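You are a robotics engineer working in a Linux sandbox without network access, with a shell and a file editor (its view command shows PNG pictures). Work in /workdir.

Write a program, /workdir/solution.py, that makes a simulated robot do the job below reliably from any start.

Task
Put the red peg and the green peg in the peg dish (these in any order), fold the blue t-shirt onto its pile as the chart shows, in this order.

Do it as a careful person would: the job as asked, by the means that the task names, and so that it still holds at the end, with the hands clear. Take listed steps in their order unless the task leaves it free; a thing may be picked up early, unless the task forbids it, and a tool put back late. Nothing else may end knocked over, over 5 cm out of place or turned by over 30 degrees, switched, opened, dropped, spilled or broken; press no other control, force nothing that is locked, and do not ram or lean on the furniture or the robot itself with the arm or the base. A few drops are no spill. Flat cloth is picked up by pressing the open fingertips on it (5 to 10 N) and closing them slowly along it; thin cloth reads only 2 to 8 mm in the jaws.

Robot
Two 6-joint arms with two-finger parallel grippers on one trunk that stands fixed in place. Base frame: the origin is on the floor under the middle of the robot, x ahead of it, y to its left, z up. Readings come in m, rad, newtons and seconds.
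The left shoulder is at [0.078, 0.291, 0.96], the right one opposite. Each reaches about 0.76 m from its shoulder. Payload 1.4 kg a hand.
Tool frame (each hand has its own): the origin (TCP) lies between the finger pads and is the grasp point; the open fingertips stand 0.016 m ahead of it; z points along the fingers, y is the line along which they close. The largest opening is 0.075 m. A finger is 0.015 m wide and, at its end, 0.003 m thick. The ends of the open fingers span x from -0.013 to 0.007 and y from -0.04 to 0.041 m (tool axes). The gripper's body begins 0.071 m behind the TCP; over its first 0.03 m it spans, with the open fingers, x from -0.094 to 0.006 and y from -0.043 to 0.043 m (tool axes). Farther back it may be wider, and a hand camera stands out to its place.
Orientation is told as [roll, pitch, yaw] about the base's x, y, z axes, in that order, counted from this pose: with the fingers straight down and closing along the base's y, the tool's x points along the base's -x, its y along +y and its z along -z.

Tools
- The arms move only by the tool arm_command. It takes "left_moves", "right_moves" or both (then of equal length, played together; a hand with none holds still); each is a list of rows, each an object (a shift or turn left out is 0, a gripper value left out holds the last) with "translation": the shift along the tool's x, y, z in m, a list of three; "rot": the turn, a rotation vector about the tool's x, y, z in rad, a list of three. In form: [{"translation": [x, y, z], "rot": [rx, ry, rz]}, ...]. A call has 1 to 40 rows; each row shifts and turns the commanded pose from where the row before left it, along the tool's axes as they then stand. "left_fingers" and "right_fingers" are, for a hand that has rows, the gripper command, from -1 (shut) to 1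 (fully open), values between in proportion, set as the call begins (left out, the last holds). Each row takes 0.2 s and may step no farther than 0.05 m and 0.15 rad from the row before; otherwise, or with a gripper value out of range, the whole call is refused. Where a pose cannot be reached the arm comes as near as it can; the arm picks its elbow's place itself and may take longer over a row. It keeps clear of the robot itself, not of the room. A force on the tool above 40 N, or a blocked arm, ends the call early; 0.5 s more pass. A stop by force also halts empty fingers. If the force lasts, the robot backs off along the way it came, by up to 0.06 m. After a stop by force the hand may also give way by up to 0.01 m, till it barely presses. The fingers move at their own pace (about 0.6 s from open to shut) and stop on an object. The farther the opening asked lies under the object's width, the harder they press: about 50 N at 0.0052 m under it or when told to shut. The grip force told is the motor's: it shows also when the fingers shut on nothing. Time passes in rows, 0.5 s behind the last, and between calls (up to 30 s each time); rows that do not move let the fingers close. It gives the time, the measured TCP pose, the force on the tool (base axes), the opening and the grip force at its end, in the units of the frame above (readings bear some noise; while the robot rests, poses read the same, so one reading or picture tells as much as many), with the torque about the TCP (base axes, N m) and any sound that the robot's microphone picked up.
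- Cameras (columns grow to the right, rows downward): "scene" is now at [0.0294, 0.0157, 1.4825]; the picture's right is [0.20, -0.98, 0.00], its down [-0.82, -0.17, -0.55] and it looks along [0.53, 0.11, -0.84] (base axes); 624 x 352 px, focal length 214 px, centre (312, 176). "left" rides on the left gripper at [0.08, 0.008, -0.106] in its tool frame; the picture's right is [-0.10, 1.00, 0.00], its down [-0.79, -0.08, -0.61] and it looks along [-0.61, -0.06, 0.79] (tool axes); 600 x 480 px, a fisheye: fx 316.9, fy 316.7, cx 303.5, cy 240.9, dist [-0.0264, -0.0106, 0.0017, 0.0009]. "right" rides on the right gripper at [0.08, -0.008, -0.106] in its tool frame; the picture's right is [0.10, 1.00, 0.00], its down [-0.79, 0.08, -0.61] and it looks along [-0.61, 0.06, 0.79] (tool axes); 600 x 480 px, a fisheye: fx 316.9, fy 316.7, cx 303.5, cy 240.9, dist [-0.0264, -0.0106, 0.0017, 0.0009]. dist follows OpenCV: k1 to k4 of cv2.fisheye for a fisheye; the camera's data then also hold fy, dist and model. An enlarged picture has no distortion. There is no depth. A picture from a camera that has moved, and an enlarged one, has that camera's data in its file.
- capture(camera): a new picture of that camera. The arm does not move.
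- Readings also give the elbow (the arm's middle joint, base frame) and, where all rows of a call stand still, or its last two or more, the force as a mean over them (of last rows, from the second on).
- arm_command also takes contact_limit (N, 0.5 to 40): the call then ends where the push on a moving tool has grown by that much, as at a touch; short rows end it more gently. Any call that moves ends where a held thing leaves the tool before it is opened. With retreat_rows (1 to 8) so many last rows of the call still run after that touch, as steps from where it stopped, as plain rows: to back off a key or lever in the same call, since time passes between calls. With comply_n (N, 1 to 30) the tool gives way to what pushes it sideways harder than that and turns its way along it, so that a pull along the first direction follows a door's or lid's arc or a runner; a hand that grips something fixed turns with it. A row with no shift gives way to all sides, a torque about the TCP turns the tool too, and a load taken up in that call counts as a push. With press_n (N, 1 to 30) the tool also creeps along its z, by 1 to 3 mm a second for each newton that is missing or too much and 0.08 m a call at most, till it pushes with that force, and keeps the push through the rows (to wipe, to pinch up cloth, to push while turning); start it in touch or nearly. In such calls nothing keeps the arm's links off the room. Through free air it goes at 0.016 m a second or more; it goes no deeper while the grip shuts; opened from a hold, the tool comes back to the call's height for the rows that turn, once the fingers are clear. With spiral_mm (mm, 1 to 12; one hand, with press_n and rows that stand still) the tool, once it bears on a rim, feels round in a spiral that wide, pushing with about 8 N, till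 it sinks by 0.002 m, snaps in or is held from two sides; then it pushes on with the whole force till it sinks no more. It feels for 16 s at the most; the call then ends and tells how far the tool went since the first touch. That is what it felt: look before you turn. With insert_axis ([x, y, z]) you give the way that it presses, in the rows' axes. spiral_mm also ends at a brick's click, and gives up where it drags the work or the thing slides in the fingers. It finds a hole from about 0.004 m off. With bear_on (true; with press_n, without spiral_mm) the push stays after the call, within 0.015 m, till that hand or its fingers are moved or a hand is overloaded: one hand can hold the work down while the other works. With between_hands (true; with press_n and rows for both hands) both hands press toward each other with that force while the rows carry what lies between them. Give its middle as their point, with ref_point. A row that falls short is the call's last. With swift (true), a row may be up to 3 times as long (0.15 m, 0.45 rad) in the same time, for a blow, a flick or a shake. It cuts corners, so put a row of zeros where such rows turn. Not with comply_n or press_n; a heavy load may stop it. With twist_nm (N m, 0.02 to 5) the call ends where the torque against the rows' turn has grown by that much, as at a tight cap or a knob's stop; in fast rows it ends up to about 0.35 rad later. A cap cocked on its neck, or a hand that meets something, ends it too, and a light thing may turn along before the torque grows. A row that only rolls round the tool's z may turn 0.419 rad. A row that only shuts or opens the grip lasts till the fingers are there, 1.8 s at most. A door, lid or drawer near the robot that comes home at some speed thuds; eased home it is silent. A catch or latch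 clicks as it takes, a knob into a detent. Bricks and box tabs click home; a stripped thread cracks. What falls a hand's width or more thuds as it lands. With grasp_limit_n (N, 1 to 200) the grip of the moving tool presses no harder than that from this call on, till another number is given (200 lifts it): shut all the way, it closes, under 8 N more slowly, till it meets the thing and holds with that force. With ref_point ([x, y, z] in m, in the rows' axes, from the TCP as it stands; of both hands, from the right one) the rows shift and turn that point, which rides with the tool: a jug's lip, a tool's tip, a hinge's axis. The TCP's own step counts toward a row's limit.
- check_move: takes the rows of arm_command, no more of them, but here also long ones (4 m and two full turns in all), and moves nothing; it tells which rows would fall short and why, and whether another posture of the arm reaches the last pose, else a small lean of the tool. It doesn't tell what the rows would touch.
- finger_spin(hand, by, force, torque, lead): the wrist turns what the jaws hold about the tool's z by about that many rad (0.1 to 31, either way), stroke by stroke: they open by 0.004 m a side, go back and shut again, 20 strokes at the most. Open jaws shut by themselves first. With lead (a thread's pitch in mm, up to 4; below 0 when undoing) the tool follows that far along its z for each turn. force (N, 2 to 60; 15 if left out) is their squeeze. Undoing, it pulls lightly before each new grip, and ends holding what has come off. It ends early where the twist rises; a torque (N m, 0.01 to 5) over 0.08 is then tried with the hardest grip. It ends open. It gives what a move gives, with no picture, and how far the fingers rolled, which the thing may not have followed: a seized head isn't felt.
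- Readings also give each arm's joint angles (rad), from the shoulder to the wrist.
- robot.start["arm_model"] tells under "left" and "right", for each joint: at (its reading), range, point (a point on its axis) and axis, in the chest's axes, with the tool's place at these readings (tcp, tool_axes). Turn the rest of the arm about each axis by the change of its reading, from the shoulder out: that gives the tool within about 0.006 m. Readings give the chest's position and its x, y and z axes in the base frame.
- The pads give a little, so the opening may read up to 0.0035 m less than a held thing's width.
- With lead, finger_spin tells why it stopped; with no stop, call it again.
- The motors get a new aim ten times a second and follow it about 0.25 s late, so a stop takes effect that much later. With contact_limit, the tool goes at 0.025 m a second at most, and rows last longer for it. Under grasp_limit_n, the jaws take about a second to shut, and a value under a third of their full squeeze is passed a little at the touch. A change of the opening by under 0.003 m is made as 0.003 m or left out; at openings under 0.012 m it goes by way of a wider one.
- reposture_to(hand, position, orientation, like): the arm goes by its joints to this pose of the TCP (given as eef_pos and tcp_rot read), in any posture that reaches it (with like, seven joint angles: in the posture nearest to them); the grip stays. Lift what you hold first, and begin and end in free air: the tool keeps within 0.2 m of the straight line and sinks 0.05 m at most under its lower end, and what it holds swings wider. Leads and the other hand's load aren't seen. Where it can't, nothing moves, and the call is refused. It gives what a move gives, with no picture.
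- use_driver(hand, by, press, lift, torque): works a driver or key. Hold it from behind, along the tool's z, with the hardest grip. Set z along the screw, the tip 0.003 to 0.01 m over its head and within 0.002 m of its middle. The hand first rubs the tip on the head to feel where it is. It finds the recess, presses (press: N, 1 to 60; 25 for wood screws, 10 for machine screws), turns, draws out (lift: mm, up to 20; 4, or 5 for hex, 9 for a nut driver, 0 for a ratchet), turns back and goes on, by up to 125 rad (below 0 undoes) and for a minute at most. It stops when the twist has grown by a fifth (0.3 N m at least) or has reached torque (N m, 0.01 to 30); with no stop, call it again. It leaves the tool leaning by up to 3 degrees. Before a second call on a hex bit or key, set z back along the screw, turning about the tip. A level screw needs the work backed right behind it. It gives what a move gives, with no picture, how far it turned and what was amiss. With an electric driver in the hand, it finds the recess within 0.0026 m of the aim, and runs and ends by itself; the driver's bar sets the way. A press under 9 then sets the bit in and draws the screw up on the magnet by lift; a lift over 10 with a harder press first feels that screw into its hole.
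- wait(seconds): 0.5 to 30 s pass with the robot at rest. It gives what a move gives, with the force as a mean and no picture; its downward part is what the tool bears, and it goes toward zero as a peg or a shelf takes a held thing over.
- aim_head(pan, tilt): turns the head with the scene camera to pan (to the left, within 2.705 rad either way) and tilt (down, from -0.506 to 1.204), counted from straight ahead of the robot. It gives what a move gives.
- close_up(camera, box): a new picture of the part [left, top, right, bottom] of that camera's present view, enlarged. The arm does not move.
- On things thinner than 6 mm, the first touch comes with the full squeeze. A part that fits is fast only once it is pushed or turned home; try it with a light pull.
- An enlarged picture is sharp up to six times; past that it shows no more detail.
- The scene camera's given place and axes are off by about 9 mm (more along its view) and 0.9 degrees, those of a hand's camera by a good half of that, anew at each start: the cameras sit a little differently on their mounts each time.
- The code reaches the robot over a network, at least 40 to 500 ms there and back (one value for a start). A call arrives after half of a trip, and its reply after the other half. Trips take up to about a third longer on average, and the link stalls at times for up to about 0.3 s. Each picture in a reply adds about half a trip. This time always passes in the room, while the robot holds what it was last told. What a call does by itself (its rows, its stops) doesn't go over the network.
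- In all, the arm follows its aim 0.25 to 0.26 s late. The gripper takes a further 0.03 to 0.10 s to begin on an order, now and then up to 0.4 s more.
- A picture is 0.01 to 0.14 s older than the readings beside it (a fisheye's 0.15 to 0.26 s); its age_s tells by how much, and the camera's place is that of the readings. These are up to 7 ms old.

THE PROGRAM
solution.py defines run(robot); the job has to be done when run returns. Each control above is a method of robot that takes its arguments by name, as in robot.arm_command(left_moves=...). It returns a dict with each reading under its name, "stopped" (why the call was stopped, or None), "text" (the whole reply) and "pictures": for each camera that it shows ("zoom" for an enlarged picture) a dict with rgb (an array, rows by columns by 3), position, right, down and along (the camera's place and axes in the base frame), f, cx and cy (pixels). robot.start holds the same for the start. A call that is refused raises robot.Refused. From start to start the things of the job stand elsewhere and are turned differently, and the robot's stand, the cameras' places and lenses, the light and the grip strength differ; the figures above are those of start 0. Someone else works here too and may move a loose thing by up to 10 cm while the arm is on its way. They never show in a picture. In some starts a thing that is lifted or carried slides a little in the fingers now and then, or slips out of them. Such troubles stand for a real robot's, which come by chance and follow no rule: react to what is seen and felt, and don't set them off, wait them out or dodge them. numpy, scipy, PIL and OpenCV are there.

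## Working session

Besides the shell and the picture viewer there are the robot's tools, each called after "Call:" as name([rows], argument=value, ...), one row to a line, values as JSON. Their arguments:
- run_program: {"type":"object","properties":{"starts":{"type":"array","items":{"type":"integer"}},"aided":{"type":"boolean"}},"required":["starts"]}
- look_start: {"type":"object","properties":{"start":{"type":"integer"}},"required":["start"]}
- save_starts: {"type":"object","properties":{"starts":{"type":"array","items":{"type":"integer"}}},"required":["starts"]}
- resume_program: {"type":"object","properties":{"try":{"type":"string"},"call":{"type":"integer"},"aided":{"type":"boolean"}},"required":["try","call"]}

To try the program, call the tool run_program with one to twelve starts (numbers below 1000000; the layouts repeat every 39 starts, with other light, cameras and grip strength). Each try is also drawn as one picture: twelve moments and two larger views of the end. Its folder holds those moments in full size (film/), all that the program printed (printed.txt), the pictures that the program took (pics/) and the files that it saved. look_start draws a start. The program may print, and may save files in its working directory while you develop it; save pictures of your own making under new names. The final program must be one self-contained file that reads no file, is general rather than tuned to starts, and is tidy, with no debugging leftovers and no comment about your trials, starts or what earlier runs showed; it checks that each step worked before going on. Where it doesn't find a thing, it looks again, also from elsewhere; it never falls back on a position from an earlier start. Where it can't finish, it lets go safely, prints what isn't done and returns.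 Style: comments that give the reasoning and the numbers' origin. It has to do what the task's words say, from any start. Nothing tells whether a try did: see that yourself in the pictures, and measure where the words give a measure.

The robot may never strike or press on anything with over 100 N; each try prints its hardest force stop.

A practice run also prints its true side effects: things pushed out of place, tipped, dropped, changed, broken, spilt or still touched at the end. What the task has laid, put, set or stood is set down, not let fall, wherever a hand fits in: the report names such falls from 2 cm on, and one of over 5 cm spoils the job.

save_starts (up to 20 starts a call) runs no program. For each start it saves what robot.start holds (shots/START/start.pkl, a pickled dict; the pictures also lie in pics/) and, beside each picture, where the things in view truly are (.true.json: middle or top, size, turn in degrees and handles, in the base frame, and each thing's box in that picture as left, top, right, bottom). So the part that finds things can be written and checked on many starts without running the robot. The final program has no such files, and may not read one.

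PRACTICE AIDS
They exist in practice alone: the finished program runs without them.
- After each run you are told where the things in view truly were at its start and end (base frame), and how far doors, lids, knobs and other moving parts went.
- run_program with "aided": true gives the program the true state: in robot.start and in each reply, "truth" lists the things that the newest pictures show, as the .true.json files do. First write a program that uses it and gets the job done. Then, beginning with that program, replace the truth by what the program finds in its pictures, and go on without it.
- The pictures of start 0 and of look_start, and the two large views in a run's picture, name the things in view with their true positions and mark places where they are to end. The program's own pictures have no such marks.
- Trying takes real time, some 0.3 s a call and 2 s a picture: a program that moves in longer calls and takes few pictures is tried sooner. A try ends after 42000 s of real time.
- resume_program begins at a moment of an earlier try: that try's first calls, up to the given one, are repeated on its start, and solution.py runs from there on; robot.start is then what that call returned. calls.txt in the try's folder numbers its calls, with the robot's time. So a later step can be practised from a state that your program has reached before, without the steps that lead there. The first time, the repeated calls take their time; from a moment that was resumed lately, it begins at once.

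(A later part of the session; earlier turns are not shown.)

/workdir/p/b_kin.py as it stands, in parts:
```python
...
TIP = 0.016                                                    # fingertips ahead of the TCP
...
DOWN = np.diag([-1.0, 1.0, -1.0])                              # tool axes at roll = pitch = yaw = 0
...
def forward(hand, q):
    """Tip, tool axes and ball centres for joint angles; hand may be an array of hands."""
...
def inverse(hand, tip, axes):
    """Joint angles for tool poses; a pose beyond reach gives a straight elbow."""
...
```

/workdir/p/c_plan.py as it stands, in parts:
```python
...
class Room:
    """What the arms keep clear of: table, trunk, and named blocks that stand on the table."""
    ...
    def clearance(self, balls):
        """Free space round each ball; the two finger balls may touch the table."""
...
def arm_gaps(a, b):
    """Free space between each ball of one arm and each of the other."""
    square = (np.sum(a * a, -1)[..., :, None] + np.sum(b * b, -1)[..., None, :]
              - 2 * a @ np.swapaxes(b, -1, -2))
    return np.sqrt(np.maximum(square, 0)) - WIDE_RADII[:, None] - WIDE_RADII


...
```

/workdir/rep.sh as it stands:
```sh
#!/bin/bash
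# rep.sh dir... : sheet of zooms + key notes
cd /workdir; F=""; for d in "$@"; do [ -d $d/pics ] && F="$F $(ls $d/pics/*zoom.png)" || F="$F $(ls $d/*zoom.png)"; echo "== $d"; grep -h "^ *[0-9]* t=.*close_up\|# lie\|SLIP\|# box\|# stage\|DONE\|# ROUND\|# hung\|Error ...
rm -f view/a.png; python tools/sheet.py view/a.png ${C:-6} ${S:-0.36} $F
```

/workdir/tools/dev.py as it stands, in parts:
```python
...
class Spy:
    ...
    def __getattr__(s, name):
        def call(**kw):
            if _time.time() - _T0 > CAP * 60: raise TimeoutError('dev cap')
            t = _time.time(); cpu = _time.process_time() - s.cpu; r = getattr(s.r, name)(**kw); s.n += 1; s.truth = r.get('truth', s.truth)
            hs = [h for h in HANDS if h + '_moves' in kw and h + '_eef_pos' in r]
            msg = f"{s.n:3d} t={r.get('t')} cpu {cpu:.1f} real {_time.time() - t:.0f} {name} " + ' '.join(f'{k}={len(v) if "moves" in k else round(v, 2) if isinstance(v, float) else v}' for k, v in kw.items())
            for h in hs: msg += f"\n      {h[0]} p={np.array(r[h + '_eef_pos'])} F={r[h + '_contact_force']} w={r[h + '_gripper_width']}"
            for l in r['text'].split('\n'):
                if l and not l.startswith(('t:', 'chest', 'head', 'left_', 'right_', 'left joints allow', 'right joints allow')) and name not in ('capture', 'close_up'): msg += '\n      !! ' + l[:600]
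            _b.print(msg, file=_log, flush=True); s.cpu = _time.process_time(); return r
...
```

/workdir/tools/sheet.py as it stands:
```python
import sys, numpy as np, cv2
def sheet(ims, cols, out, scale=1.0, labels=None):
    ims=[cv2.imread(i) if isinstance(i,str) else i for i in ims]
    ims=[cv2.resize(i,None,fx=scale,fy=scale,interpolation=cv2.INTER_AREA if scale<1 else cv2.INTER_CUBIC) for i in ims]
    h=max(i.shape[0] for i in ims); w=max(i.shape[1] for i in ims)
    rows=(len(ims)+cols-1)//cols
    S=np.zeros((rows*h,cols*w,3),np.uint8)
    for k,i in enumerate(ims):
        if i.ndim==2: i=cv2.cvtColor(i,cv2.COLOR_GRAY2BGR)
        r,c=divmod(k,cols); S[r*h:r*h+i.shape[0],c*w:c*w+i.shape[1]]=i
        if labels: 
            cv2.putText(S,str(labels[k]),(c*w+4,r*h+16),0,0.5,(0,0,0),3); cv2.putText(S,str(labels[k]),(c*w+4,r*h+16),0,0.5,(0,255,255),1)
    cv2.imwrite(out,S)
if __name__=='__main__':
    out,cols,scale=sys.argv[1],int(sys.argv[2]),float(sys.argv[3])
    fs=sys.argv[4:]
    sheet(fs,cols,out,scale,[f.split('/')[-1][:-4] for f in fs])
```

```bash
cd /workdir; C=4 S=0.52 W=3000 ./rep.sh runs/025_start19; grep -n "!!\|Traceback\|Error\|fold reads" runs/025_start19/log.txt | cut -c1-250; tail -20 runs/025_start19/log.txt | cut -c1-200
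```

```text
== runs/025_start19
  5|  6|  7|stage [0.38 0.  ] -0.0 cost 0.0243|  8|lie: misfit 0.0043 area 0.1126 flat True hem 0 turn -6.5031 straight 0.378 folds [0.113 0.096] neat True|hung 0.278 median 0.194 low quarter 0.138 sun 52 spread 0.365| 18| 20| 26|lie: misfit 0.0048 area 0.1121 flat True hem 0 turn 0.8594 straight 0.396 folds [0.11  0.093] neat True| 35| 43|box [0.388 0.02 ] -90.2865 size 0.187 0.4256 fill 0.9942 widths [0.189 0.193 0.187 0.183 0.175]| 52| 60|box [ 0.394 -0.083] -89.7135 size 0.2002 0.2048 fill 0.9838 widths [0.199 0.199 0.199 0.199 0.199]|drag goal [ 0.402 -0.325] -7.7047 cost 0.181 -> 0.0845| 66|drag goal [ 0.405 -0.316] 3.0383 cost 0.0986 -> 0.068| 74|drag goal [ 0.406 -0.311] 1.6059 cost 0.078 -> 0.0676|      !! stops so far: 1|      !! stopped in row 6 (left hand): the arm was blocked (arm near the other arm); the commanded pose is now the measured one|      !! stops so far: 1|      !! stops so far: 1|SLIP there is no free way for the arms|      !! stops so far: 1|      !! stops so far: 1|      !! stops so far: 1| 92|lie: misfit 0.015 area 0.0414 flat False hem 1 turn 29.4787 straight 0.092 folds [ 0.114 -0.012] neat False|ROUND [np.int64(0)] area 0.0414|      !! stops so far: 1|      !! stops so far: 1|      !! stops so far: 1|      !! stops so far: 1|      !! stops so far: 1|hung 0.302 median 0.286 low quarter 0.286 sun 0 spread 0.0|101|      !! stops so far: 1|103|ROUND [np.int64(1)] area 0.034|      !! stops so far: 1|      !! stops so far: 1|      !! stops so far: 1|      !! stops so far: 1|      !! stops so far: 1|      !! stops so far: 1|      !! stops so far: 1|hung 0.23 median 0.162 low quarter 0.058 sun 0 spread 0.3603|114|      !! stops so far: 1|      !! stops so far: 1|      !! stops so far: 1|      !! stops so far: 1|      !!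 stops so far: 1|121|ROUND [np.int64(0)] area 0.053|      !! stops so far: 1|      !! stops so far: 1|      !! stops so far: 1|      !! stops so far: 1|      !! stops so far: 1|      !! stops so far: 1|      !! stops so far: 1|hung 0.43 median 0.322 low quarter 0.17 sun 24 spread 0.299|132|      !! stops so far: 1|      !! stops so far: 1|      !! stops so far: 1|      !! stops so far: 1|      !! stops so far: 1|    raise Trouble('the shirt could not be spread out')|<run_path>.Trouble: the shirt could not be spread out|

251:      !! right hand out of reach, approached as far as the arm can: row 8 (row 8: the arm would meet the other arm; short by 0.041 m and 0.105 rad)
259:      !! left hand out of reach, approached as far as the arm can: row 3 (row 3: the arm would meet the other arm; short by 0.01 m and 0.07 rad)
260:      !! right hand out of reach, approached as far as the arm can: row 3 (row 3: the arm would meet the other arm; short by 0.012 m and 0.122 rad)
268:      !! left hand out of reach, approached as far as the arm can: row 6 (row 6: the arm would meet the other arm; short by 0.028 m and 0.192 rad)
269:      !! right hand out of reach, approached as far as the arm can: row 6 (row 6: the arm would meet the other arm; short by 0.007 m and 0.175 rad)
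270:      !! stops so far: 1
271:      !! stopped in row 6 (left hand): the arm was blocked (arm near the other arm); the commanded pose is now the measured one
273:      !! stops so far: 1
275:      !! stops so far: 1
281:      !! stops so far: 1
287:      !! stops so far: 1
295:      !! stops so far: 1
304:      !! stops so far: 1
313:      !! stops so far: 1
317:      !! stops so far: 1
321:      !! stops so far: 1
327:      !! stops so far: 1
336:      !! stops so far: 1
344:      !! stops so far: 1
353:      !! stops so far: 1
357:      !! stops so far: 1
364:      !! stops so far: 1
370:      !! stops so far: 1
377:      !! stops so far: 1
384:      !! stops so far: 1
395:      !! stops so far: 1
400:      !! stops so far: 1
404:      !! stops so far: 1
409:      !! stops so far: 1
415:      !! stops so far: 1
423:      !! stops so far: 1
432:      !! stops so far: 1
436:      !! stops so far: 1
440:      !! stops so far: 1
447:      !! stops so far: 1
453:      !! stops so far: 1
460:      !! stops so far: 1
471:      !! stops so far: 1
477:      !! stops so far: 1
482:      !! stops so far: 1
488:      !! stops so far: 1
496:      !! stops so far: 1
498:   # Traceback (most recent call last):
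138 t=None cpu 0.0 real 3 capture camera=right
   # transit fault 0.0
139 t=332.2 cpu 0.0 real 4 arm_command left_moves=6 right_moves=6 swift=True
      l p=[0.16  0.477 1.041] F=[0.9, 1.4, 0.3] w=0.0403
      r p=[ 0.164 -0.472  1.041] F=[0.7, -1.1, 1.2] w=0.0403
      !! stops so far: 1
   # lag mm [1. 9. 1.] [ 4. -3.  0.] mrad [13. -9. 11. 20. -2. 15.] [-21.  -2.   3.  16. -18. -21.]
   # Traceback (most recent call last):
  File "solution.py", line 1641, in run
    try: main(Spy(robot))
         ~~~~^^^^^^^^^^^^
  File "solution.py", line 1669, in main
    fold_shirt(body, stage); slabs(body)
    ~~~~~~~~~~^^^^^^^^^^^^^
  File "solution.py", line 1603, in fold_shirt
    lie = spread_out(body, stage)
  File "solution.py", line 1480, in spread_out
    raise Trouble('the shirt could not be spread out')
<run_path>.Trouble: the shirt could not be spread out
```

View /workdir/view/a.png

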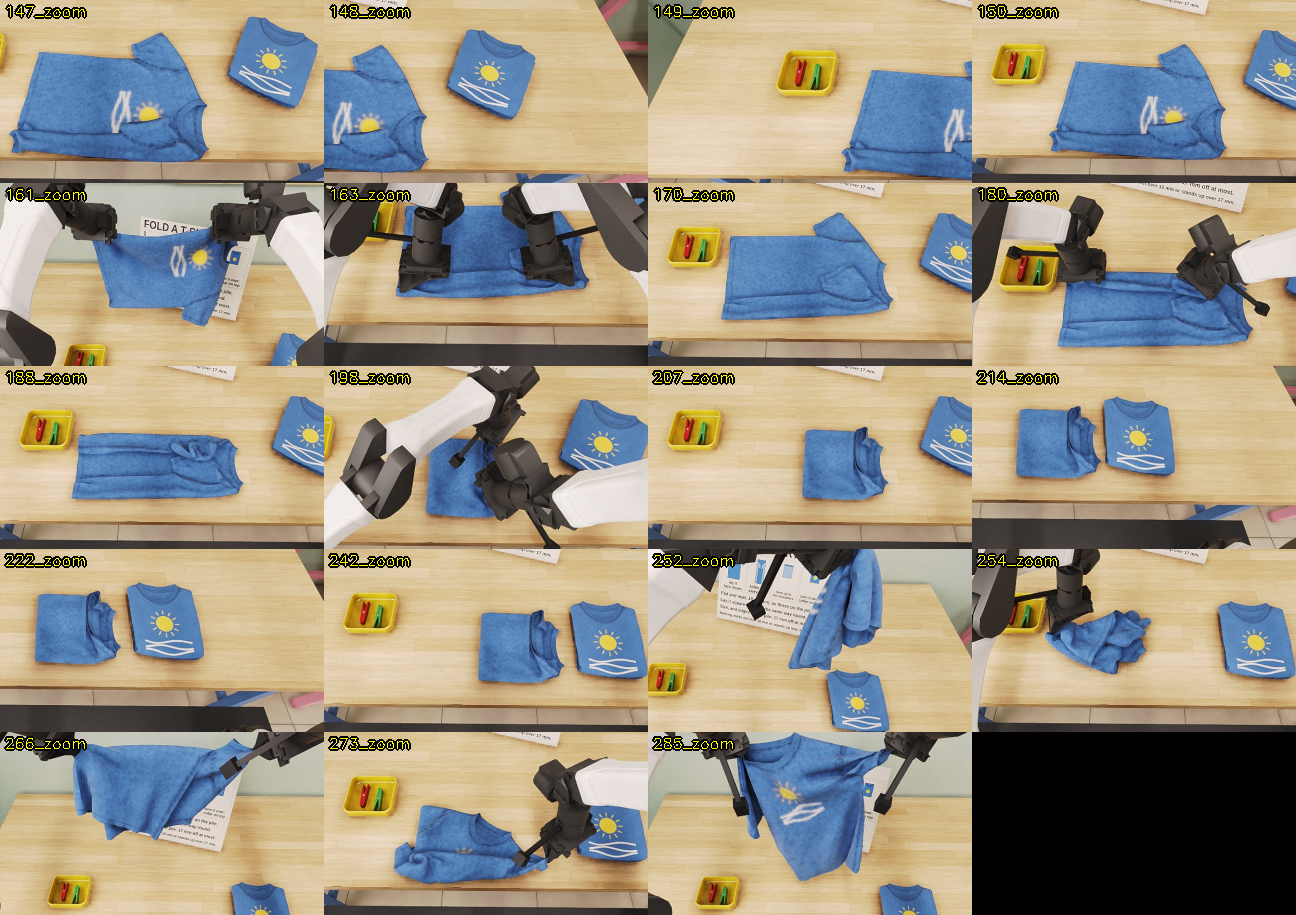

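```bash
cd /workdir; sed -i "s/'left joints allow', 'right joints allow'/'left joints allow', 'right joints allow', 'stops so far'/" tools/dev.py; sed -n 228,276p runs/025_start19/log.txt | cut -c1-230; grep -n "TRUE\|hover" runs/025_start19/log.txt | sed -n 1,18p | cut -c1-330; ls runs/025_start19/pics | tr '\n' ' '
```

```text
 73 t=251.4 cpu 0.0 real 5 arm_command right_moves=5 swift=True
      r p=[ 0.16  -0.473  1.049] F=[1.4, -0.8, 2.8] w=0.0751
   # lag mm [ 0. -5.  9.] mrad [ 6.  4. 32. -6. -4.  6.]
 74 t=None cpu 0.0 real 1 close_up camera=scene box=[327, 142, 479, 283]
   # pile [ 0.406 -0.321] -4.1237 misfit 0.004
   # drag goal [ 0.406 -0.311] 1.6059 cost 0.078 -> 0.0676
   # transit fault 0.0
 75 t=255.2 cpu 0.3 real 8 arm_command left_moves=12 left_fingers=0.07 right_moves=12 right_fingers=0.07 swift=True
      l p=[ 0.313 -0.227  0.841] F=[2.5, -6.1, 0.7] w=0.0396
      r p=[ 0.297 -0.388  0.84 ] F=[-0.9, -0.4, 2.6] w=0.04
   # lag mm [ 9. -3. 11.] [-0.  3. 10.] mrad [  9. -39. 114. -60.  -5.   3.] [ -3.  44.  -7. -20.   8.   8.]
 76 t=None cpu 0.0 real 2 capture camera=left
   # mount 0 [ 2.305 -2.836  0.75 ]
   # shift [0.    0.002] misfit 0.0723
   # hover 0 [ 0.318 -0.231] closing 1.6059 tilt 0.4778
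 77 t=None cpu 0.1 real 3 capture camera=right
   # mount 1 [ 8.581 -1.27  -1.534]
   # shift [0.003 0.01 ] misfit 0.0284
   # hover 1 [ 0.306 -0.397] closing -15.5828 tilt 0.2389
   # transit fault 0.0031
 78 t=258.5 cpu 0.2 real 5 arm_command left_moves=8 left_fingers=0.07 right_moves=8 right_fingers=0.07 swift=True
      l p=[0.301 0.002 0.837] F=[2.0, -3.2, -0.1] w=0.0396
      r p=[ 0.478 -0.009  0.872] F=[-4.4, -3.4, -1.1] w=0.04
      !! right hand out of reach, approached as far as the arm can: row 8 (row 8: the arm would meet the other arm; short by 0.041 m and 0.105 rad)
 79 t=259.4 cpu 0.0 real 2 reposture_to hand=left position=[0.3008, 0.0018, 0.8367] orientation=[0.01, -0.456, 0.49]
 80 t=260.4 cpu 0.0 real 2 reposture_to hand=right position=[0.4792, -0.0091, 0.8723] orientation=[0.044, -0.04, -0.78]
   # lag mm [-1. -0. -0.] [-1.  1.  0.] mrad [-2. -2.  2. -2. -0.  0.] [-3. -1.  2. -2.  2.  1.]
   # transit fault 0.0
 81 t=261.8 cpu 0.0 real 3 arm_command left_moves=3 left_fingers=0.07 right_moves=3 right_fingers=0.07 swift=True
      l p=[0.306 0.003 0.833] F=[1.3, -2.4, -0.2] w=0.0396
      r p=[ 0.478 -0.007  0.84 ] F=[-3.4, -2.1, -0.5] w=0.04
      !! left hand out of reach, approached as far as the arm can: row 3 (row 3: the arm would meet the other arm; short by 0.01 m and 0.07 rad)
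      !! right hand out of reach, approached as far as the arm can: row 3 (row 3: the arm would meet the other arm; short by 0.012 m and 0.122 rad)
 82 t=262.7 cpu 0.0 real 2 reposture_to hand=left position=[0.3058, 0.0027, 0.8331] orientation=[-0.024, -0.468, 0.555]
 83 t=263.6 cpu 0.0 real 2 reposture_to hand=right position=[0.4786, -0.0068, 0.8397] orientation=[0.005, 0.0, -0.81]
   # lag mm [ 0.  0. -1.] [ 0. -0.  0.] mrad [ 1. -3.  1.  0. -0. -1.] [  1.   6. -11.   7.   0.  -2.]
   # transit fault 0.0
 84 t=265.5 cpu 0.0 real 4 arm_command left_moves=6 left_fingers=0.07 right_moves=6 right_fingers=0.07 swift=True
      l p=[0.352 0.027 0.841] F=[-0.5, -1.2, -0.6] w=0.0396
      r p=[ 0.468 -0.004  0.829] F=[-0.3, 0.1, -0.2] w=0.04
      !! left hand out of reach, approached as far as the arm can: row 6 (row 6: the arm would meet the other arm; short by 0.028 m and 0.192 rad)
      !! right hand out of reach, approached as far as the arm can: row 6 (row 6: the arm would meet the other arm; short by 0.007 m and 0.175 rad)
      !! stops so far: 1
      !! stopped in row 6 (left hand): the arm was blocked (arm near the other arm); the commanded pose is now the measured one
 85 t=266.4 cpu 0.0 real 2 reposture_to hand=left position=[0.3524, 0.0268, 0.8412] orientation=[-0.246, -0.805, 0.712]
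      !! stops so far: 1
 86 t=267.4 cpu 0.0 real 2 reposture_to hand=right position=[0.4683, -0.0041, 0.829] orientation=[-0.079, 0.058, -1.061]
      !! stops so far: 1
   # lag mm [-0.  0. -0.] [-0. -0. -0.] mrad [-0. -0. -1.  0. -0. -1.] [-0.  1. -1. -0. -2. -0.]
14:   # TRUE seen {'own_corners': [[0.491, 0.173, 0.742], [0.277, 0.215, 0.749], [0.31, -0.132, 0.745], [0.551, -0.153, 0.744]], 'neck': [0.301, -0.215, 0.742], 'lies_open': 0.74, 'top_z': 0.769, 'size': None, 'centre': [0.348, -0.023, 0.745], 'yaw': None} tips [0.163 0.474 1.024] [ 0.162 -0.474  1.022]
24:   # hover 0 [0.443 0.163] closing -6.5031 tilt 0.0
28:   # hover 1 [ 0.409 -0.196] closing 173.4969 tilt 0.0
48:   # TRUE hung {'own_corners': [[0.679, 0.247, 1.074], [0.626, 0.242, 0.869], [0.612, -0.094, 0.798], [0.7, -0.102, 1.0]], 'neck': [0.707, -0.146, 1.028], 'lies_open': 0.21, 'top_z': 1.128, 'size': None, 'centre': [0.657, 0.021, 1.0], 'yaw': None} tips [0.664 0.234 1.113] [ 0.684 -0.13   1.108]
55:   # TRUE laid {'own_corners': [[0.324, 0.226, 0.748], [0.512, 0.241, 0.743], [0.61, -0.09, 0.747], [0.427, -0.116, 0.75]], 'neck': [0.381, -0.192, 0.742], 'lies_open': 0.72, 'top_z': 0.774, 'size': None, 'centre': [0.4, 0.004, 0.745], 'yaw': None} tips [0.288 0.207 0.762] [ 0.306 -0.161  0.761]
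73:   # TRUE seen {'own_corners': [[0.327, 0.225, 0.748], [0.511, 0.241, 0.743], [0.61, -0.09, 0.747], [0.428, -0.114, 0.75]], 'neck': [0.386, -0.192, 0.742], 'lies_open': 0.74, 'top_z': 0.764, 'size': None, 'centre': [0.4, 0.005, 0.745], 'yaw': None} tips [0.163 0.473 1.028] [ 0.16  -0.469  1.031]
83:   # hover 0 [0.521 0.217] closing 0.8594 tilt 0.0
87:   # hover 1 [ 0.586 -0.098] closing 142.3894 tilt 0.375
105:   # TRUE folded {'own_corners': [[0.338, 0.23, 0.748], [0.451, 0.233, 0.761], [0.445, -0.086, 0.76], [0.429, -0.113, 0.745]], 'neck': [0.383, -0.189, 0.742], 'lies_open': 0.54, 'top_z': 0.782, 'size': None, 'centre': [0.384, 0.007, 0.748], 'yaw': None} tips [0.443 0.22  0.757] [ 0.418 -0.09   0.761]
125:   # TRUE seen {'own_corners': [[0.339, 0.229, 0.748], [0.425, 0.235, 0.761], [0.427, -0.085, 0.756], [0.428, -0.113, 0.748]], 'neck': [0.383, -0.189, 0.742], 'lies_open': 0.53, 'top_z': 0.78, 'size': None, 'centre': [0.382, 0.007, 0.748], 'yaw': None} tips [0.163 0.469 1.028] [ 0.162 -0.47   1.029]
135:   # hover 1 [0.31  0.213] closing 127.365 tilt 0.45
139:   # hover 0 [0.466 0.223] closing 52.062 tilt 0.075
157:   # TRUE folded {'own_corners': [[0.331, -0.112, 0.794], [0.438, -0.114, 0.777], [0.429, -0.081, 0.75], [0.432, -0.107, 0.745]], 'neck': [0.385, -0.182, 0.742], 'lies_open': 0.27, 'top_z': 0.798, 'size': None, 'centre': [0.385, -0.071, 0.753], 'yaw': None} tips [ 0.46  -0.135  0.773] [ 0.306 -0.111  0.775]
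177:   # TRUE seen {'own_corners': [[0.344, -0.173, 0.76], [0.45, -0.144, 0.788], [0.429, -0.081, 0.753], [0.431, -0.107, 0.748]], 'neck': [0.385, -0.182, 0.742], 'lies_open': 0.28, 'top_z': 0.789, 'size': None, 'centre': [0.385, -0.073, 0.753], 'yaw': None} tips [0.166 0.473 1.026] [ 0.16  -0.472  1.026]
242:   # hover 0 [ 0.318 -0.231] closing 1.6059 tilt 0.4778
246:   # hover 1 [ 0.306 -0.397] closing -15.5828 tilt 0.2389
298:   # TRUE seen {'own_corners': [[0.344, -0.173, 0.76], [0.45, -0.144, 0.788], [0.429, -0.081, 0.753], [0.431, -0.107, 0.748]], 'neck': [0.385, -0.182, 0.742], 'lies_open': 0.28, 'top_z': 0.789, 'size': None, 'centre': [0.385, -0.073, 0.753], 'yaw': None} tips [0.162 0.47  1.025] [ 0.161 -0.472  1.024]
309:   # hover 0 [0.314 0.   ] closing 26.5651 tilt 0.0
143_left.json 143_left.png 144_right.json 144_right.png 146_scene.json 146_scene.png 147_zoom.json 147_zoom.png 148_zoom.json 148_zoom.png 149_zoom.json 149_zoom.png 150_zoom.json 150_zoom.png 152_left.json 152_left.png 153_right.json 153_right.png 157_left.json 157_left.png 158_right.json 158_right.png 160_scene.json 160_scene.png 161_zoom.json 161_zoom.png 163_zoom.json 163_zoom.png 166_left.json 166_left.png 167_right.json 167_right.png 170_zoom.json 170_zoom.png 172_left.json 172_left.png 173_right.json 173_right.png 176_left.json 176_left.png 177_right.json 177_right.png 180_zoom.json 180_zoom.png 181_left.json 181_left.png 182_right.json 182_right.png 185_left.json 185_left.png 186_right.json 186_right.png 188_zoom.json 188_zoom.png 191_right.json 191_right.png 192_left.json 192_left.png 195_right.json 195_right.png 196_left.json 196_left.png 198_zoom.json 198_zoom.png 199_left.json 199_left.png 200_right.json 200_right.png 204_left.json 204_left.png 205_right.json 205_right.png 207_zoom.json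 207_zoom.png 214_zoom.json 214_zoom.png 222_zoom.json 222_zoom.png 225_left.json 225_left.png 226_right.json 226_right.png 239_left.json 239_left.png 240_right.json 240_right.png 242_zoom.json 242_zoom.png 244_left.json 244_left.png 248_left.json 248_left.png 251_scene.json 251_scene.png 252_zoom.json 252_zoom.png 254_zoom.json 254_zoom.png 256_right.json 256_right.png 259_right.json 259_right.png 265_scene.json 265_scene.png 266_zoom.json 266_zoom.png 271_left.json 271_left.png 273_zoom.json 273_zoom.png 275_left.json 275_left.png 280_left.json 280_left.png 284_scene.json 284_scene.png 285_zoom.json 285_zoom.png 290_left.json 290_left.png 291_right.json 291_right.png 
```

```bash
cd /workdir; P=runs/025_start19/pics; python tools/sheet.py view/a.png 2 1.05 $P/180_zoom.png $P/188_zoom.png $P/198_zoom.png $P/207_zoom.png
```

```text
(no output)
```

View /workdir/view/a.png

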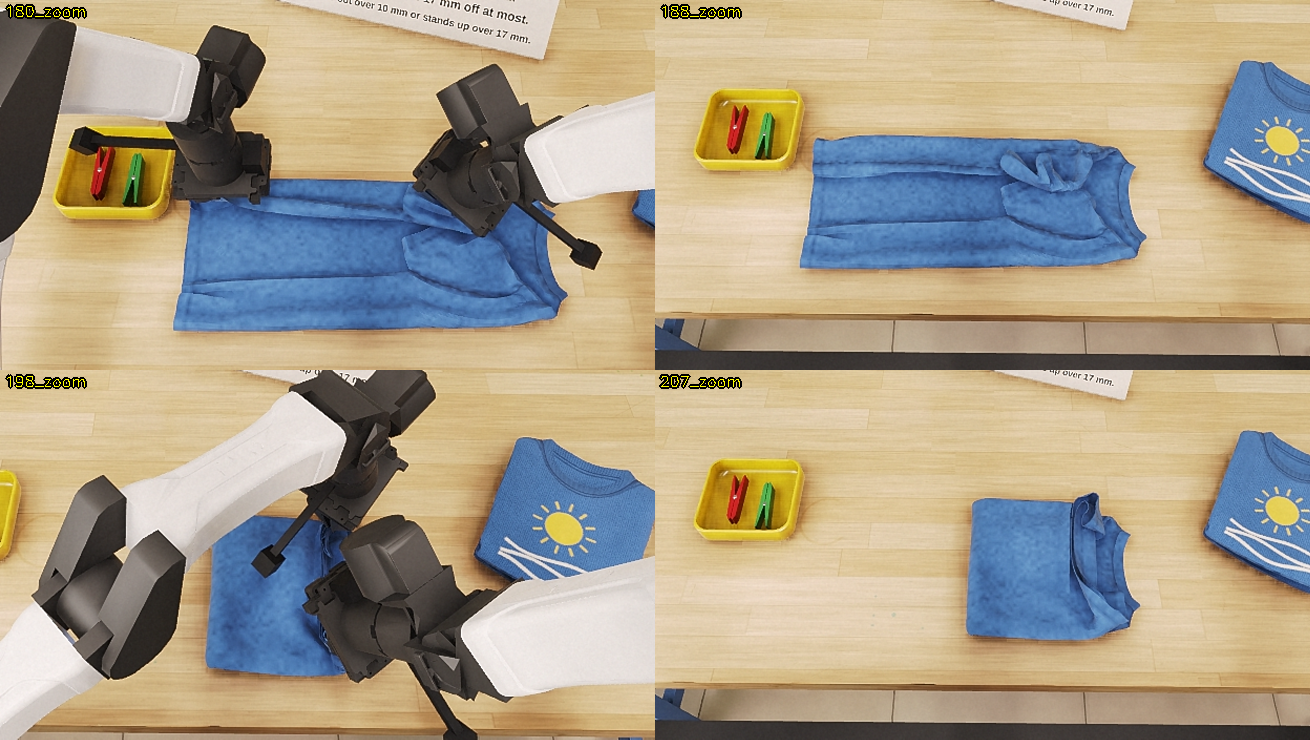

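```bash
cd /workdir; P=runs/025_start19/pics; python tools/sheet.py view/a.png 3 0.74 $P/177_right.png $P/182_right.png $P/186_right.png $P/196_left.png $P/199_left.png $P/204_left.png $P/195_right.png $P/200_right.png $P/205_right.png; sed -n 96,122p runs/025_start19/log.txt | cut -c1-160;  sed -n 150,172p runs/025_start19/log.txt | cut -c1-160
```

```text
   # lag mm [19.  4. 28.] [20. 15. 37.] mrad [  9.  37.  50. -37. -26.  -4.] [-7. 58. 26.  9. 14. -5.]
 32 t=None cpu 0.0 real 8 capture camera=left
 33 t=None cpu 0.0 real 12 capture camera=right
   # lead fault 0.0003
 34 t=204.1 cpu 0.0 real 79 arm_command left_moves=7 right_moves=7
      l p=[0.441 0.22  0.773] F=[3.0, -0.1, -0.8] w=0.0022
      r p=[ 0.412 -0.094  0.775] F=[1.1, 0.3, 1.6] w=0.0037
   # lag mm [5. 3. 5.] [ 3.  7. 10.] mrad [ 18.  -2.  31. -32.  13.  11.] [-10.  17.  19. -20.   1.   1.]
 35 t=None cpu 0.0 real 8 close_up camera=scene box=[183, 119, 403, 243]
   # TRUE folded {'own_corners': [[0.338, 0.23, 0.748], [0.451, 0.233, 0.761], [0.445, -0.086, 0.76], [0.429, -0.113, 0.745]], 'neck': [0.383, -0.189, 0.742], '
 36 t=None cpu 0.0 real 11 capture camera=left
 37 t=None cpu 0.0 real 8 capture camera=right
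 38 t=206.4 cpu 0.0 real 26 arm_command left_moves=3 left_fingers=-0.47 right_moves=3 right_fingers=-0.47
      l p=[0.44  0.22  0.773] F=[1.4, -0.9, -0.8] w=0.0204
      r p=[ 0.409 -0.097  0.773] F=[1.0, -0.9, 0.2] w=0.0196
   # lag mm [5. 3. 4.] [-0.  5.  7.] mrad [ 16.  -2.  28. -29.  11.   4.] [-10.  18.   6. -16.   1.   0.]
   # lead fault 0.0006
 39 t=208.0 cpu 0.0 real 28 arm_command left_moves=4 right_moves=4
      l p=[0.407 0.221 0.826] F=[-1.6, 0.7, -2.5] w=0.0204
      r p=[ 0.371 -0.093  0.828] F=[0.8, -0.6, -1.1] w=0.0196
   # lag mm [ 1.  6. -3.] [-1.  3.  1.] mrad [ 18. -17.  12. -10.   3.   3.] [-11.   1.  -2.   5.  -5.  -2.]
 40 t=None cpu 0.0 real 7 capture camera=left
 41 t=None cpu 0.0 real 6 capture camera=right
   # transit fault 0.0
 42 t=211.3 cpu 0.0 real 12 arm_command left_moves=9 right_moves=9 swift=True
      l p=[0.162 0.466 1.044] F=[0.4, -1.4, -1.6] w=0.0204
      r p=[ 0.16  -0.467  1.045] F=[0.3, 1.1, -2.5] w=0.0196
 50 t=None cpu 0.0 real 22 capture camera=left
   # lead fault 0.0065
 51 t=224.2 cpu 0.2 real 150 arm_command left_moves=14 right_moves=14
      l p=[ 0.455 -0.131  0.788] F=[-5.3, 4.5, 1.0] w=0.0026
      r p=[ 0.3   -0.117  0.788] F=[0.6, 0.2, 1.7] w=0.0033
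   # lag mm [ 7.  4. 12.] [11.  7. 14.] mrad [  15.  -73.  196. -130.    7.    6.] [-18.  37.  23. -21. -31.   6.]
 52 t=None cpu 0.0 real 7 close_up camera=scene box=[236, 128, 456, 252]
   # TRUE folded {'own_corners': [[0.331, -0.112, 0.794], [0.438, -0.114, 0.777], [0.429, -0.081, 0.75], [0.432, -0.107, 0.745]], 'neck': [0.385, -0.182, 0.742]
 53 t=None cpu 0.0 real 11 capture camera=left
 54 t=None cpu 0.0 real 11 capture camera=right
 55 t=226.6 cpu 0.0 real 33 arm_command left_moves=3 left_fingers=-0.47 right_moves=3 right_fingers=-0.47
      l p=[ 0.458 -0.134  0.787] F=[-1.8, 2.5, 1.3] w=0.0196
      r p=[ 0.296 -0.117  0.786] F=[-0.3, -0.3, 1.5] w=0.0204
   # lag mm [11.  1. 11.] [ 7.  7. 11.] mrad [ 16. -68. 178. -97.   6.   6.] [-20.  33.  19. -20. -24.  -1.]
   # lead fault 0.0103
 56 t=228.2 cpu 0.0 real 26 arm_command left_moves=4 right_moves=4
      l p=[ 0.468 -0.162  0.843] F=[1.0, -2.5, -0.5] w=0.0196
      r p=[ 0.298 -0.152  0.841] F=[-1.1, 0.0, -2.1] w=0.0204
   # lag mm [10.  4.  2.] [-4.  2.  1.] mrad [ 11. -69. 146. -79. -18.  13.] [-18.  13.  -2. -14. -14. -12.]
 57 t=None cpu 0.0 real 4 capture camera=left
 58 t=None cpu 0.0 real 7 capture camera=right
   # transit fault 0.0
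 59 t=231.8 cpu 0.0 real 18 arm_command left_moves=11 right_moves=11 swift=True
```

View /workdir/view/a.png

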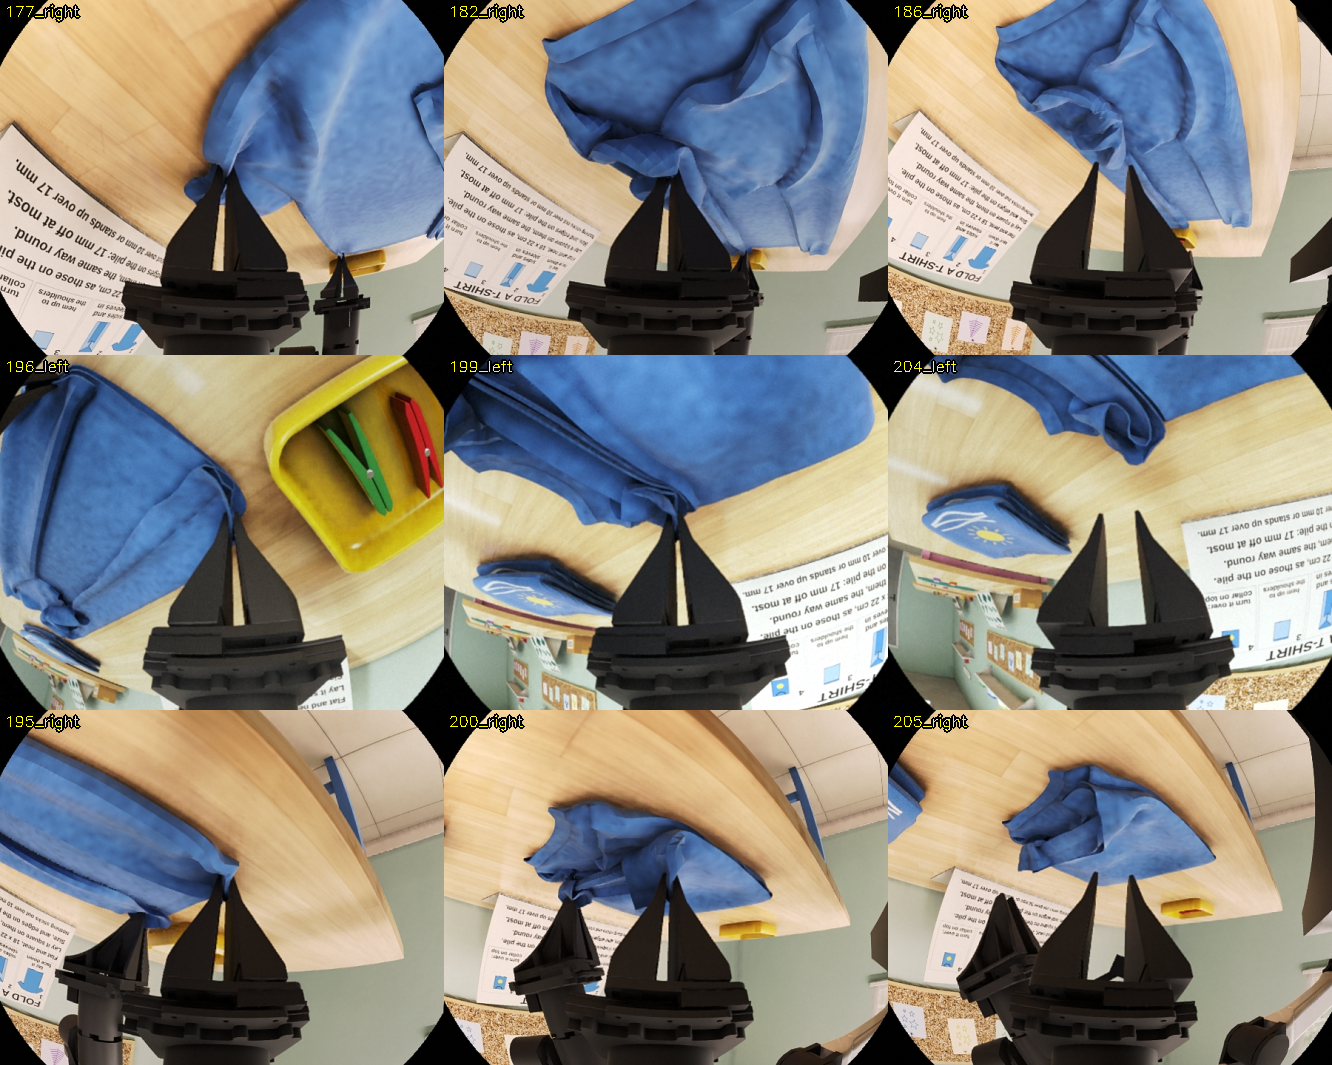

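```bash
cd /workdir; cat tools/gapfit2.py | head -40; ls runs/025_start19; sed -n 1,5p runs/025_start19/calls.txt | cut -c1-300; cat > /tmp/g.py <<'EOF'
import sys; sys.path.insert(0,'/workdir/tools'); import prog; prog.use(globals(),'e')
np.set_printoptions(precision=3,suppress=True,linewidth=200)
def Q(h,p,r):
    ax=Rotation.from_euler('xyz',r).as_matrix()@DOWN; return inverse(h,np.array(p)+TIP*ax[:,2],ax)
for l,r in ((([0.3008, 0.0018, 0.8367],[0.01, -0.456, 0.49]),([0.4792, -0.0091, 0.8723],[0.044, -0.04, -0.78])),
 (([0.3058, 0.0027, 0.8331],[-0.024, -0.468, 0.555]),([0.4786, -0.0068, 0.8397],[0.005, 0.0, -0.81])),
 (([0.3524, 0.0268, 0.8412],[-0.246, -0.805, 0.712]),([0.4683, -0.0041, 0.829],[-0.079, 0.058, -1.061])),
 (([0.4184, -0.1244, 0.8413],[-0.248, -0.483, -0.735]),([0.2733, -0.0962, 0.8239],[-0.819, 0.811, 1.063]))):
    a,b=forward(0,Q(0,*l))[2],forward(1,Q(1,*r))[2]; g=arm_gaps(a,b)
    print([(tuple(int(x) for x in np.unravel_index(k,g.shape)),round(float(g.ravel()[k]),3)) for k in np.argsort(g.ravel())[:9]], Room().clearance(a)[2:].min().round(3))
EOF
python /tmp/g.py
```

```text
import sys,pickle; sys.path.insert(0,'tools'); import prog, numpy as np
from scipy.optimize import least_squares
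G={}; prog.use(G,'d'); globals().update(G)
np.set_printoptions(precision=3,suppress=True,linewidth=200)
hit,ok=pickle.load(open('/tmp/gaps.pkl','rb'))
def frames(h,q):
    tcp,axes,balls=forward(h,q); e,w=balls[:,13],balls[:,17]
    fz=unit(w-e); out=at_height(heading(-SIDE[h]*q[:,0]),0.); y=np.cross(UP,out)
    lz=unit(tcp-axes@WRIST_TO_TCP-w)
    ny=np.cross(axes[...,2],np.cross(y,lz))
    return [(tcp,axes),(w,np.stack([np.cross(y,lz),y,lz],-1)),(w,np.stack([np.cross(y,fz),y,fz],-1)),(tcp-axes@WRIST_TO_TCP,np.stack([np.cross(y,lz),ny,axes[...,2]],-1))]
old=lambda Q:(arm_gaps(forward(0,Q[:,0])[2],forward(1,Q[:,1])[2])+ARM_GAP).min((1,2))
ok=ok[old(ok)<0.08]; ok=ok[np.random.default_rng(0).permutation(len(ok))[:1500]]
Q=np.r_[hit,ok]; F=[frames(h,Q[:,h]) for h in BOTH]; n=len(hit)
def gap(P,fr):
    B=[np.stack([F[h][f][0]+F[h][f][1]@p[:3] for p,f in zip(P,fr)],1) for h in BOTH]
    return (length(B[0][:,:,None]-B[1][:,None])-P[:,3,None]-P[:,3]).min((1,2))
def fit(P0,fr):
    def res(x):
        g=gap(x.reshape(-1,4),fr); return np.r_[g[:n]+0.003,np.minimum(g[n:],0)*0.5,0.02*(x-P0.ravel())]
    r=least_squares(res,P0.ravel(),max_nfev=25,loss='soft_l1',f_scale=0.01); return r.x.reshape(-1,4),r.cost
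P=np.array([[0,0,-0.01,.02],[-0.04,0,-0.08,.05],[-0.044,0,-0.16,.04],[0,0,0,.04],[0,0,-0.08,.04],[0,0,-0.16,.04]]); fr=[0,0,0,1,2,2]
P,c=fit(P,fr); rg=np.random.default_rng(1)
for it in range(5):
    best=None
    for t in range(5):
        f=int(rg.choice([0,0,0,1,3])); p=np.r_[rg.normal(size=3)*0.04+([-0.044,0,-0.11] if f==0 else 0),0.025]
        r=fit(np.vstack([P,p]),fr+[f])
        if best is None or r[1]<best[1]: best=(*r,f)
    P,c=best[:2]; fr=fr+[best[2]]; g=gap(P,fr)
    print(c,np.percentile(g[:n],[0,5,25,50,75,95,100]),'ok',np.percentile(g[n:],[0,1,5]),flush=True)
print(np.c_[fr,P])
calls.txt
film
film.png
log.txt
pics
printed.txt
solution.py
1 1.7 s arm_command
2 3.2 s aim_head
3 3.4 s capture
4 6.1 s arm_command
5 6.3 s capture
[((17, 14), 0.021), ((10, 14), 0.026), ((17, 15), 0.032), ((10, 13), 0.035), ((17, 13), 0.036), ((3, 11), 0.039), ((10, 15), 0.04), ((4, 11), 0.047), ((3, 12), 0.059)] 0.005
[((10, 14), 0.019), ((17, 14), 0.026), ((10, 13), 0.029), ((10, 15), 0.035), ((3, 11), 0.038), ((17, 15), 0.039), ((17, 13), 0.039), ((4, 11), 0.05), ((3, 12), 0.055)] 0.011
[((10, 14), 0.043), ((3, 11), 0.049), ((10, 13), 0.051), ((2, 11), 0.056), ((10, 15), 0.058), ((17, 14), 0.059), ((3, 12), 0.059), ((4, 11), 0.063), ((3, 7), 0.064)] 0.045
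[((14, 15), 0.019), ((15, 15), 0.022), ((11, 7), 0.029), ((15, 14), 0.03), ((14, 14), 0.032), ((11, 5), 0.033), ((14, 16), 0.034), ((11, 2), 0.041), ((15, 16), 0.041)] 0.121
```

```bash
cd /workdir; ls -la /tmp/gaps.pkl; cat tools/gapfit.py | head -30; cat tools/coll.py | head -40; ls runs | tr '\n' ' '
```

```text
-rw-r--r-- 1 agent agent 746316 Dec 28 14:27 /tmp/gaps.pkl
import sys,glob,pickle,re; sys.path.insert(0,'tools'); import prog, numpy as np
G={}; prog.use(G,'d'); globals().update(G)
np.set_printoptions(precision=3,suppress=True,linewidth=200)
hit=[];ok=[];other=0
for fn in glob.glob('runs/020*/G.pkl'):
    for f,qf,qm,t in pickle.load(open(fn,'rb')):
        m=re.findall(r"\(row (\d+): ([^;]*);",t)
        def pair(k): q=[None,None]; q[f]=qf; q[1-f]=qm[k]; return np.array(q)
        if not m:
            if 'every row' in t: ok+=[pair(k) for k in range(39)]
            else: print(t[:200])
            continue
        r,why=min((int(a),b) for a,b in m)
        if r==1: other+=1; continue
        ok+=[pair(k) for k in range(r-1)]
        if 'other arm' in why: hit.append(pair(r-1))
        else: other+=1
hit=np.array(hit); ok=np.array(ok); print(len(hit),len(ok),other)
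pickle.dump((hit,ok),open('/tmp/gaps.pkl','wb'))
def gaps(Q): return arm_gaps(forward(0,Q[:,0])[2],forward(1,Q[:,1])[2])+ARM_GAP
g=gaps(hit); v=g.min((1,2)); print(np.percentile(v,[0,10,25,50,75,90,97,100]))
print([(round(float(v[k]),3),*map(int,np.unravel_index(g[k].argmin(),g[k].shape))) for k in np.argsort(-v)[:60]])
import pickle,glob,sys,re,numpy as np
sys.path.insert(0,'src'); from kin import *
np.set_printoptions(precision=3,suppress=True,linewidth=200)
TOOL=np.array([[0,0,0,.014],[-.008,0,-.025,.025],[-.025,0,-.05,.035]]+[[x,y,-.085,.022] for x in(-.078,-.044,-.01) for y in(-.028,.028)]+[[-.044,0,-.125,.034],[-.044,0,-.166,.038],[.08,0,-.106,.016],[.05,0,-.115,.01],[.02,0,-.125,.01]])
def balls(h,p,R):
    q=ik(h,p,R); s=SIDE[h]; a=-s*q[0]; u=np.array([np.cos(a),np.sin(a),0]); d=lambda t:np.sin(t)*u+[0,0,np.cos(t)]
    sh=np.array([.06,.3*s,.96])+L0*u; el=sh+L1*d(q[1]); wp=el+L2*d(q[1]+q[2]-BEND)
    return np.r_[np.c_[p+TOOL[:,:3]@R.T,TOOL[:,3]],[[*(el+(wp-el)*k),.04] for k in np.linspace(0,1,6)]]
def gap(A,B): D=np.linalg.norm(A[:,None,:3]-B[None,:,:3],axis=2)-A[:,3:]-B[:,3]; return D.min(),np.unravel_index(D.argmin(),D.shape)
def body(A,zl=0.87):
    lo,hi=np.array([-.3,-.41,zl]),np.array([.157,.41,.893]); D=np.linalg.norm(A[:,:3]-np.clip(A[:,:3],lo,hi),axis=1)-A[:,3]; return D.min(),D.argmin()
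ok1=[];ok2=[];b1=[];b2=[]
for f in glob.glob('runs/009*/Q.pkl'):
    for goal,cmd,t in pickle.load(open(f,'rb')):
        if 'short' not in t:
            B={h:balls(h,*g[-1]) for h,g in goal.items()}
            for h in B: ok1.append((*body(B[h]),B[h][body(B[h])[1]]))
            if len(B)==2: ok2.append(gap(*B.values())[0])
            continue
        L=t.split('\n'); m=[re.match(r"(\w+) hand would fall short: row 2 \(row 2: the arm would meet the (\w+).*?short by ([\d.]+) m and ([\d.]+)",l) for l in L]
        if not all(m) or any(float(k[4])>0.05 for k in m): continue
        P={h:g[-1] for h,g in goal.items()}
        for k in m:
            g=goal[k[1]]; d=g[0][0]-g[1][0]; P[k[1]]=(g[1][0]+d/np.linalg.norm(d)*float(k[3]),g[1][1])
        if any(ik(h,*P[h]) is None for h in P): continue
        B={h:balls(h,*P[h]) for h in P}
        if m[0][2]=='robot': A=B[m[0][1]]; b1.append((*body(A),A[body(A)[1]],P[m[0][1]][0]))
        elif len(B)==2: b2.append(gap(*B.values()))
print('ok body',[(round(a[0],3),int(a[1])) for a in sorted(ok1,key=lambda a:a[0])[:12]],len(ok1))
print('ok arms',np.sort(ok2)[:15],len(ok2))
for a in sorted(b1,key=lambda a:a[0])[::2]: print('body',round(a[0],3),a[1],a[2],a[3])
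print([(round(float(a[0]),3),*map(int,a[1])) for a in sorted(b2)])
003_start6 004_start6 005_start0 005_start12 005_start16 005_start17 005_start21 005_start22 005_start23 005_start29 005_start3 005_start33 005_start36 005_start8 006_start2 006_start25 006_start4 006_start5 006_start6 006_start8 007_start2 007_start25 007_start32 007_start38 007_start4 007_start5 008_start1 008_start10 008_start14 008_start15 008_start7 008_start9 009_start1 009_start10 009_start14 009_start15 009_start7 009_start9 010_start11 010_start13 010_start18 010_start19 010_start2 010_start20 010_start24 010_start25 010_start26 010_start4 010_start5 010_start6 011_start20 011_start22 011_start27 011_start28 011_start30 011_start31 011_start32 011_start34 011_start35 011_start37 011_start38 011_start8 012_start13 012_start15 012_start19 012_start2 012_start20 012_start5 013_start2 014_start5 015_start19 016_start19 017_start19 018_start19 019_start19 020_start19 020_start20 020_start21 021_start19 022_start12 022_start16 022_start17 022_start19 022_start28 022_start4 022_start6 022_start7 023_start19 024_start19 025_start19 
```

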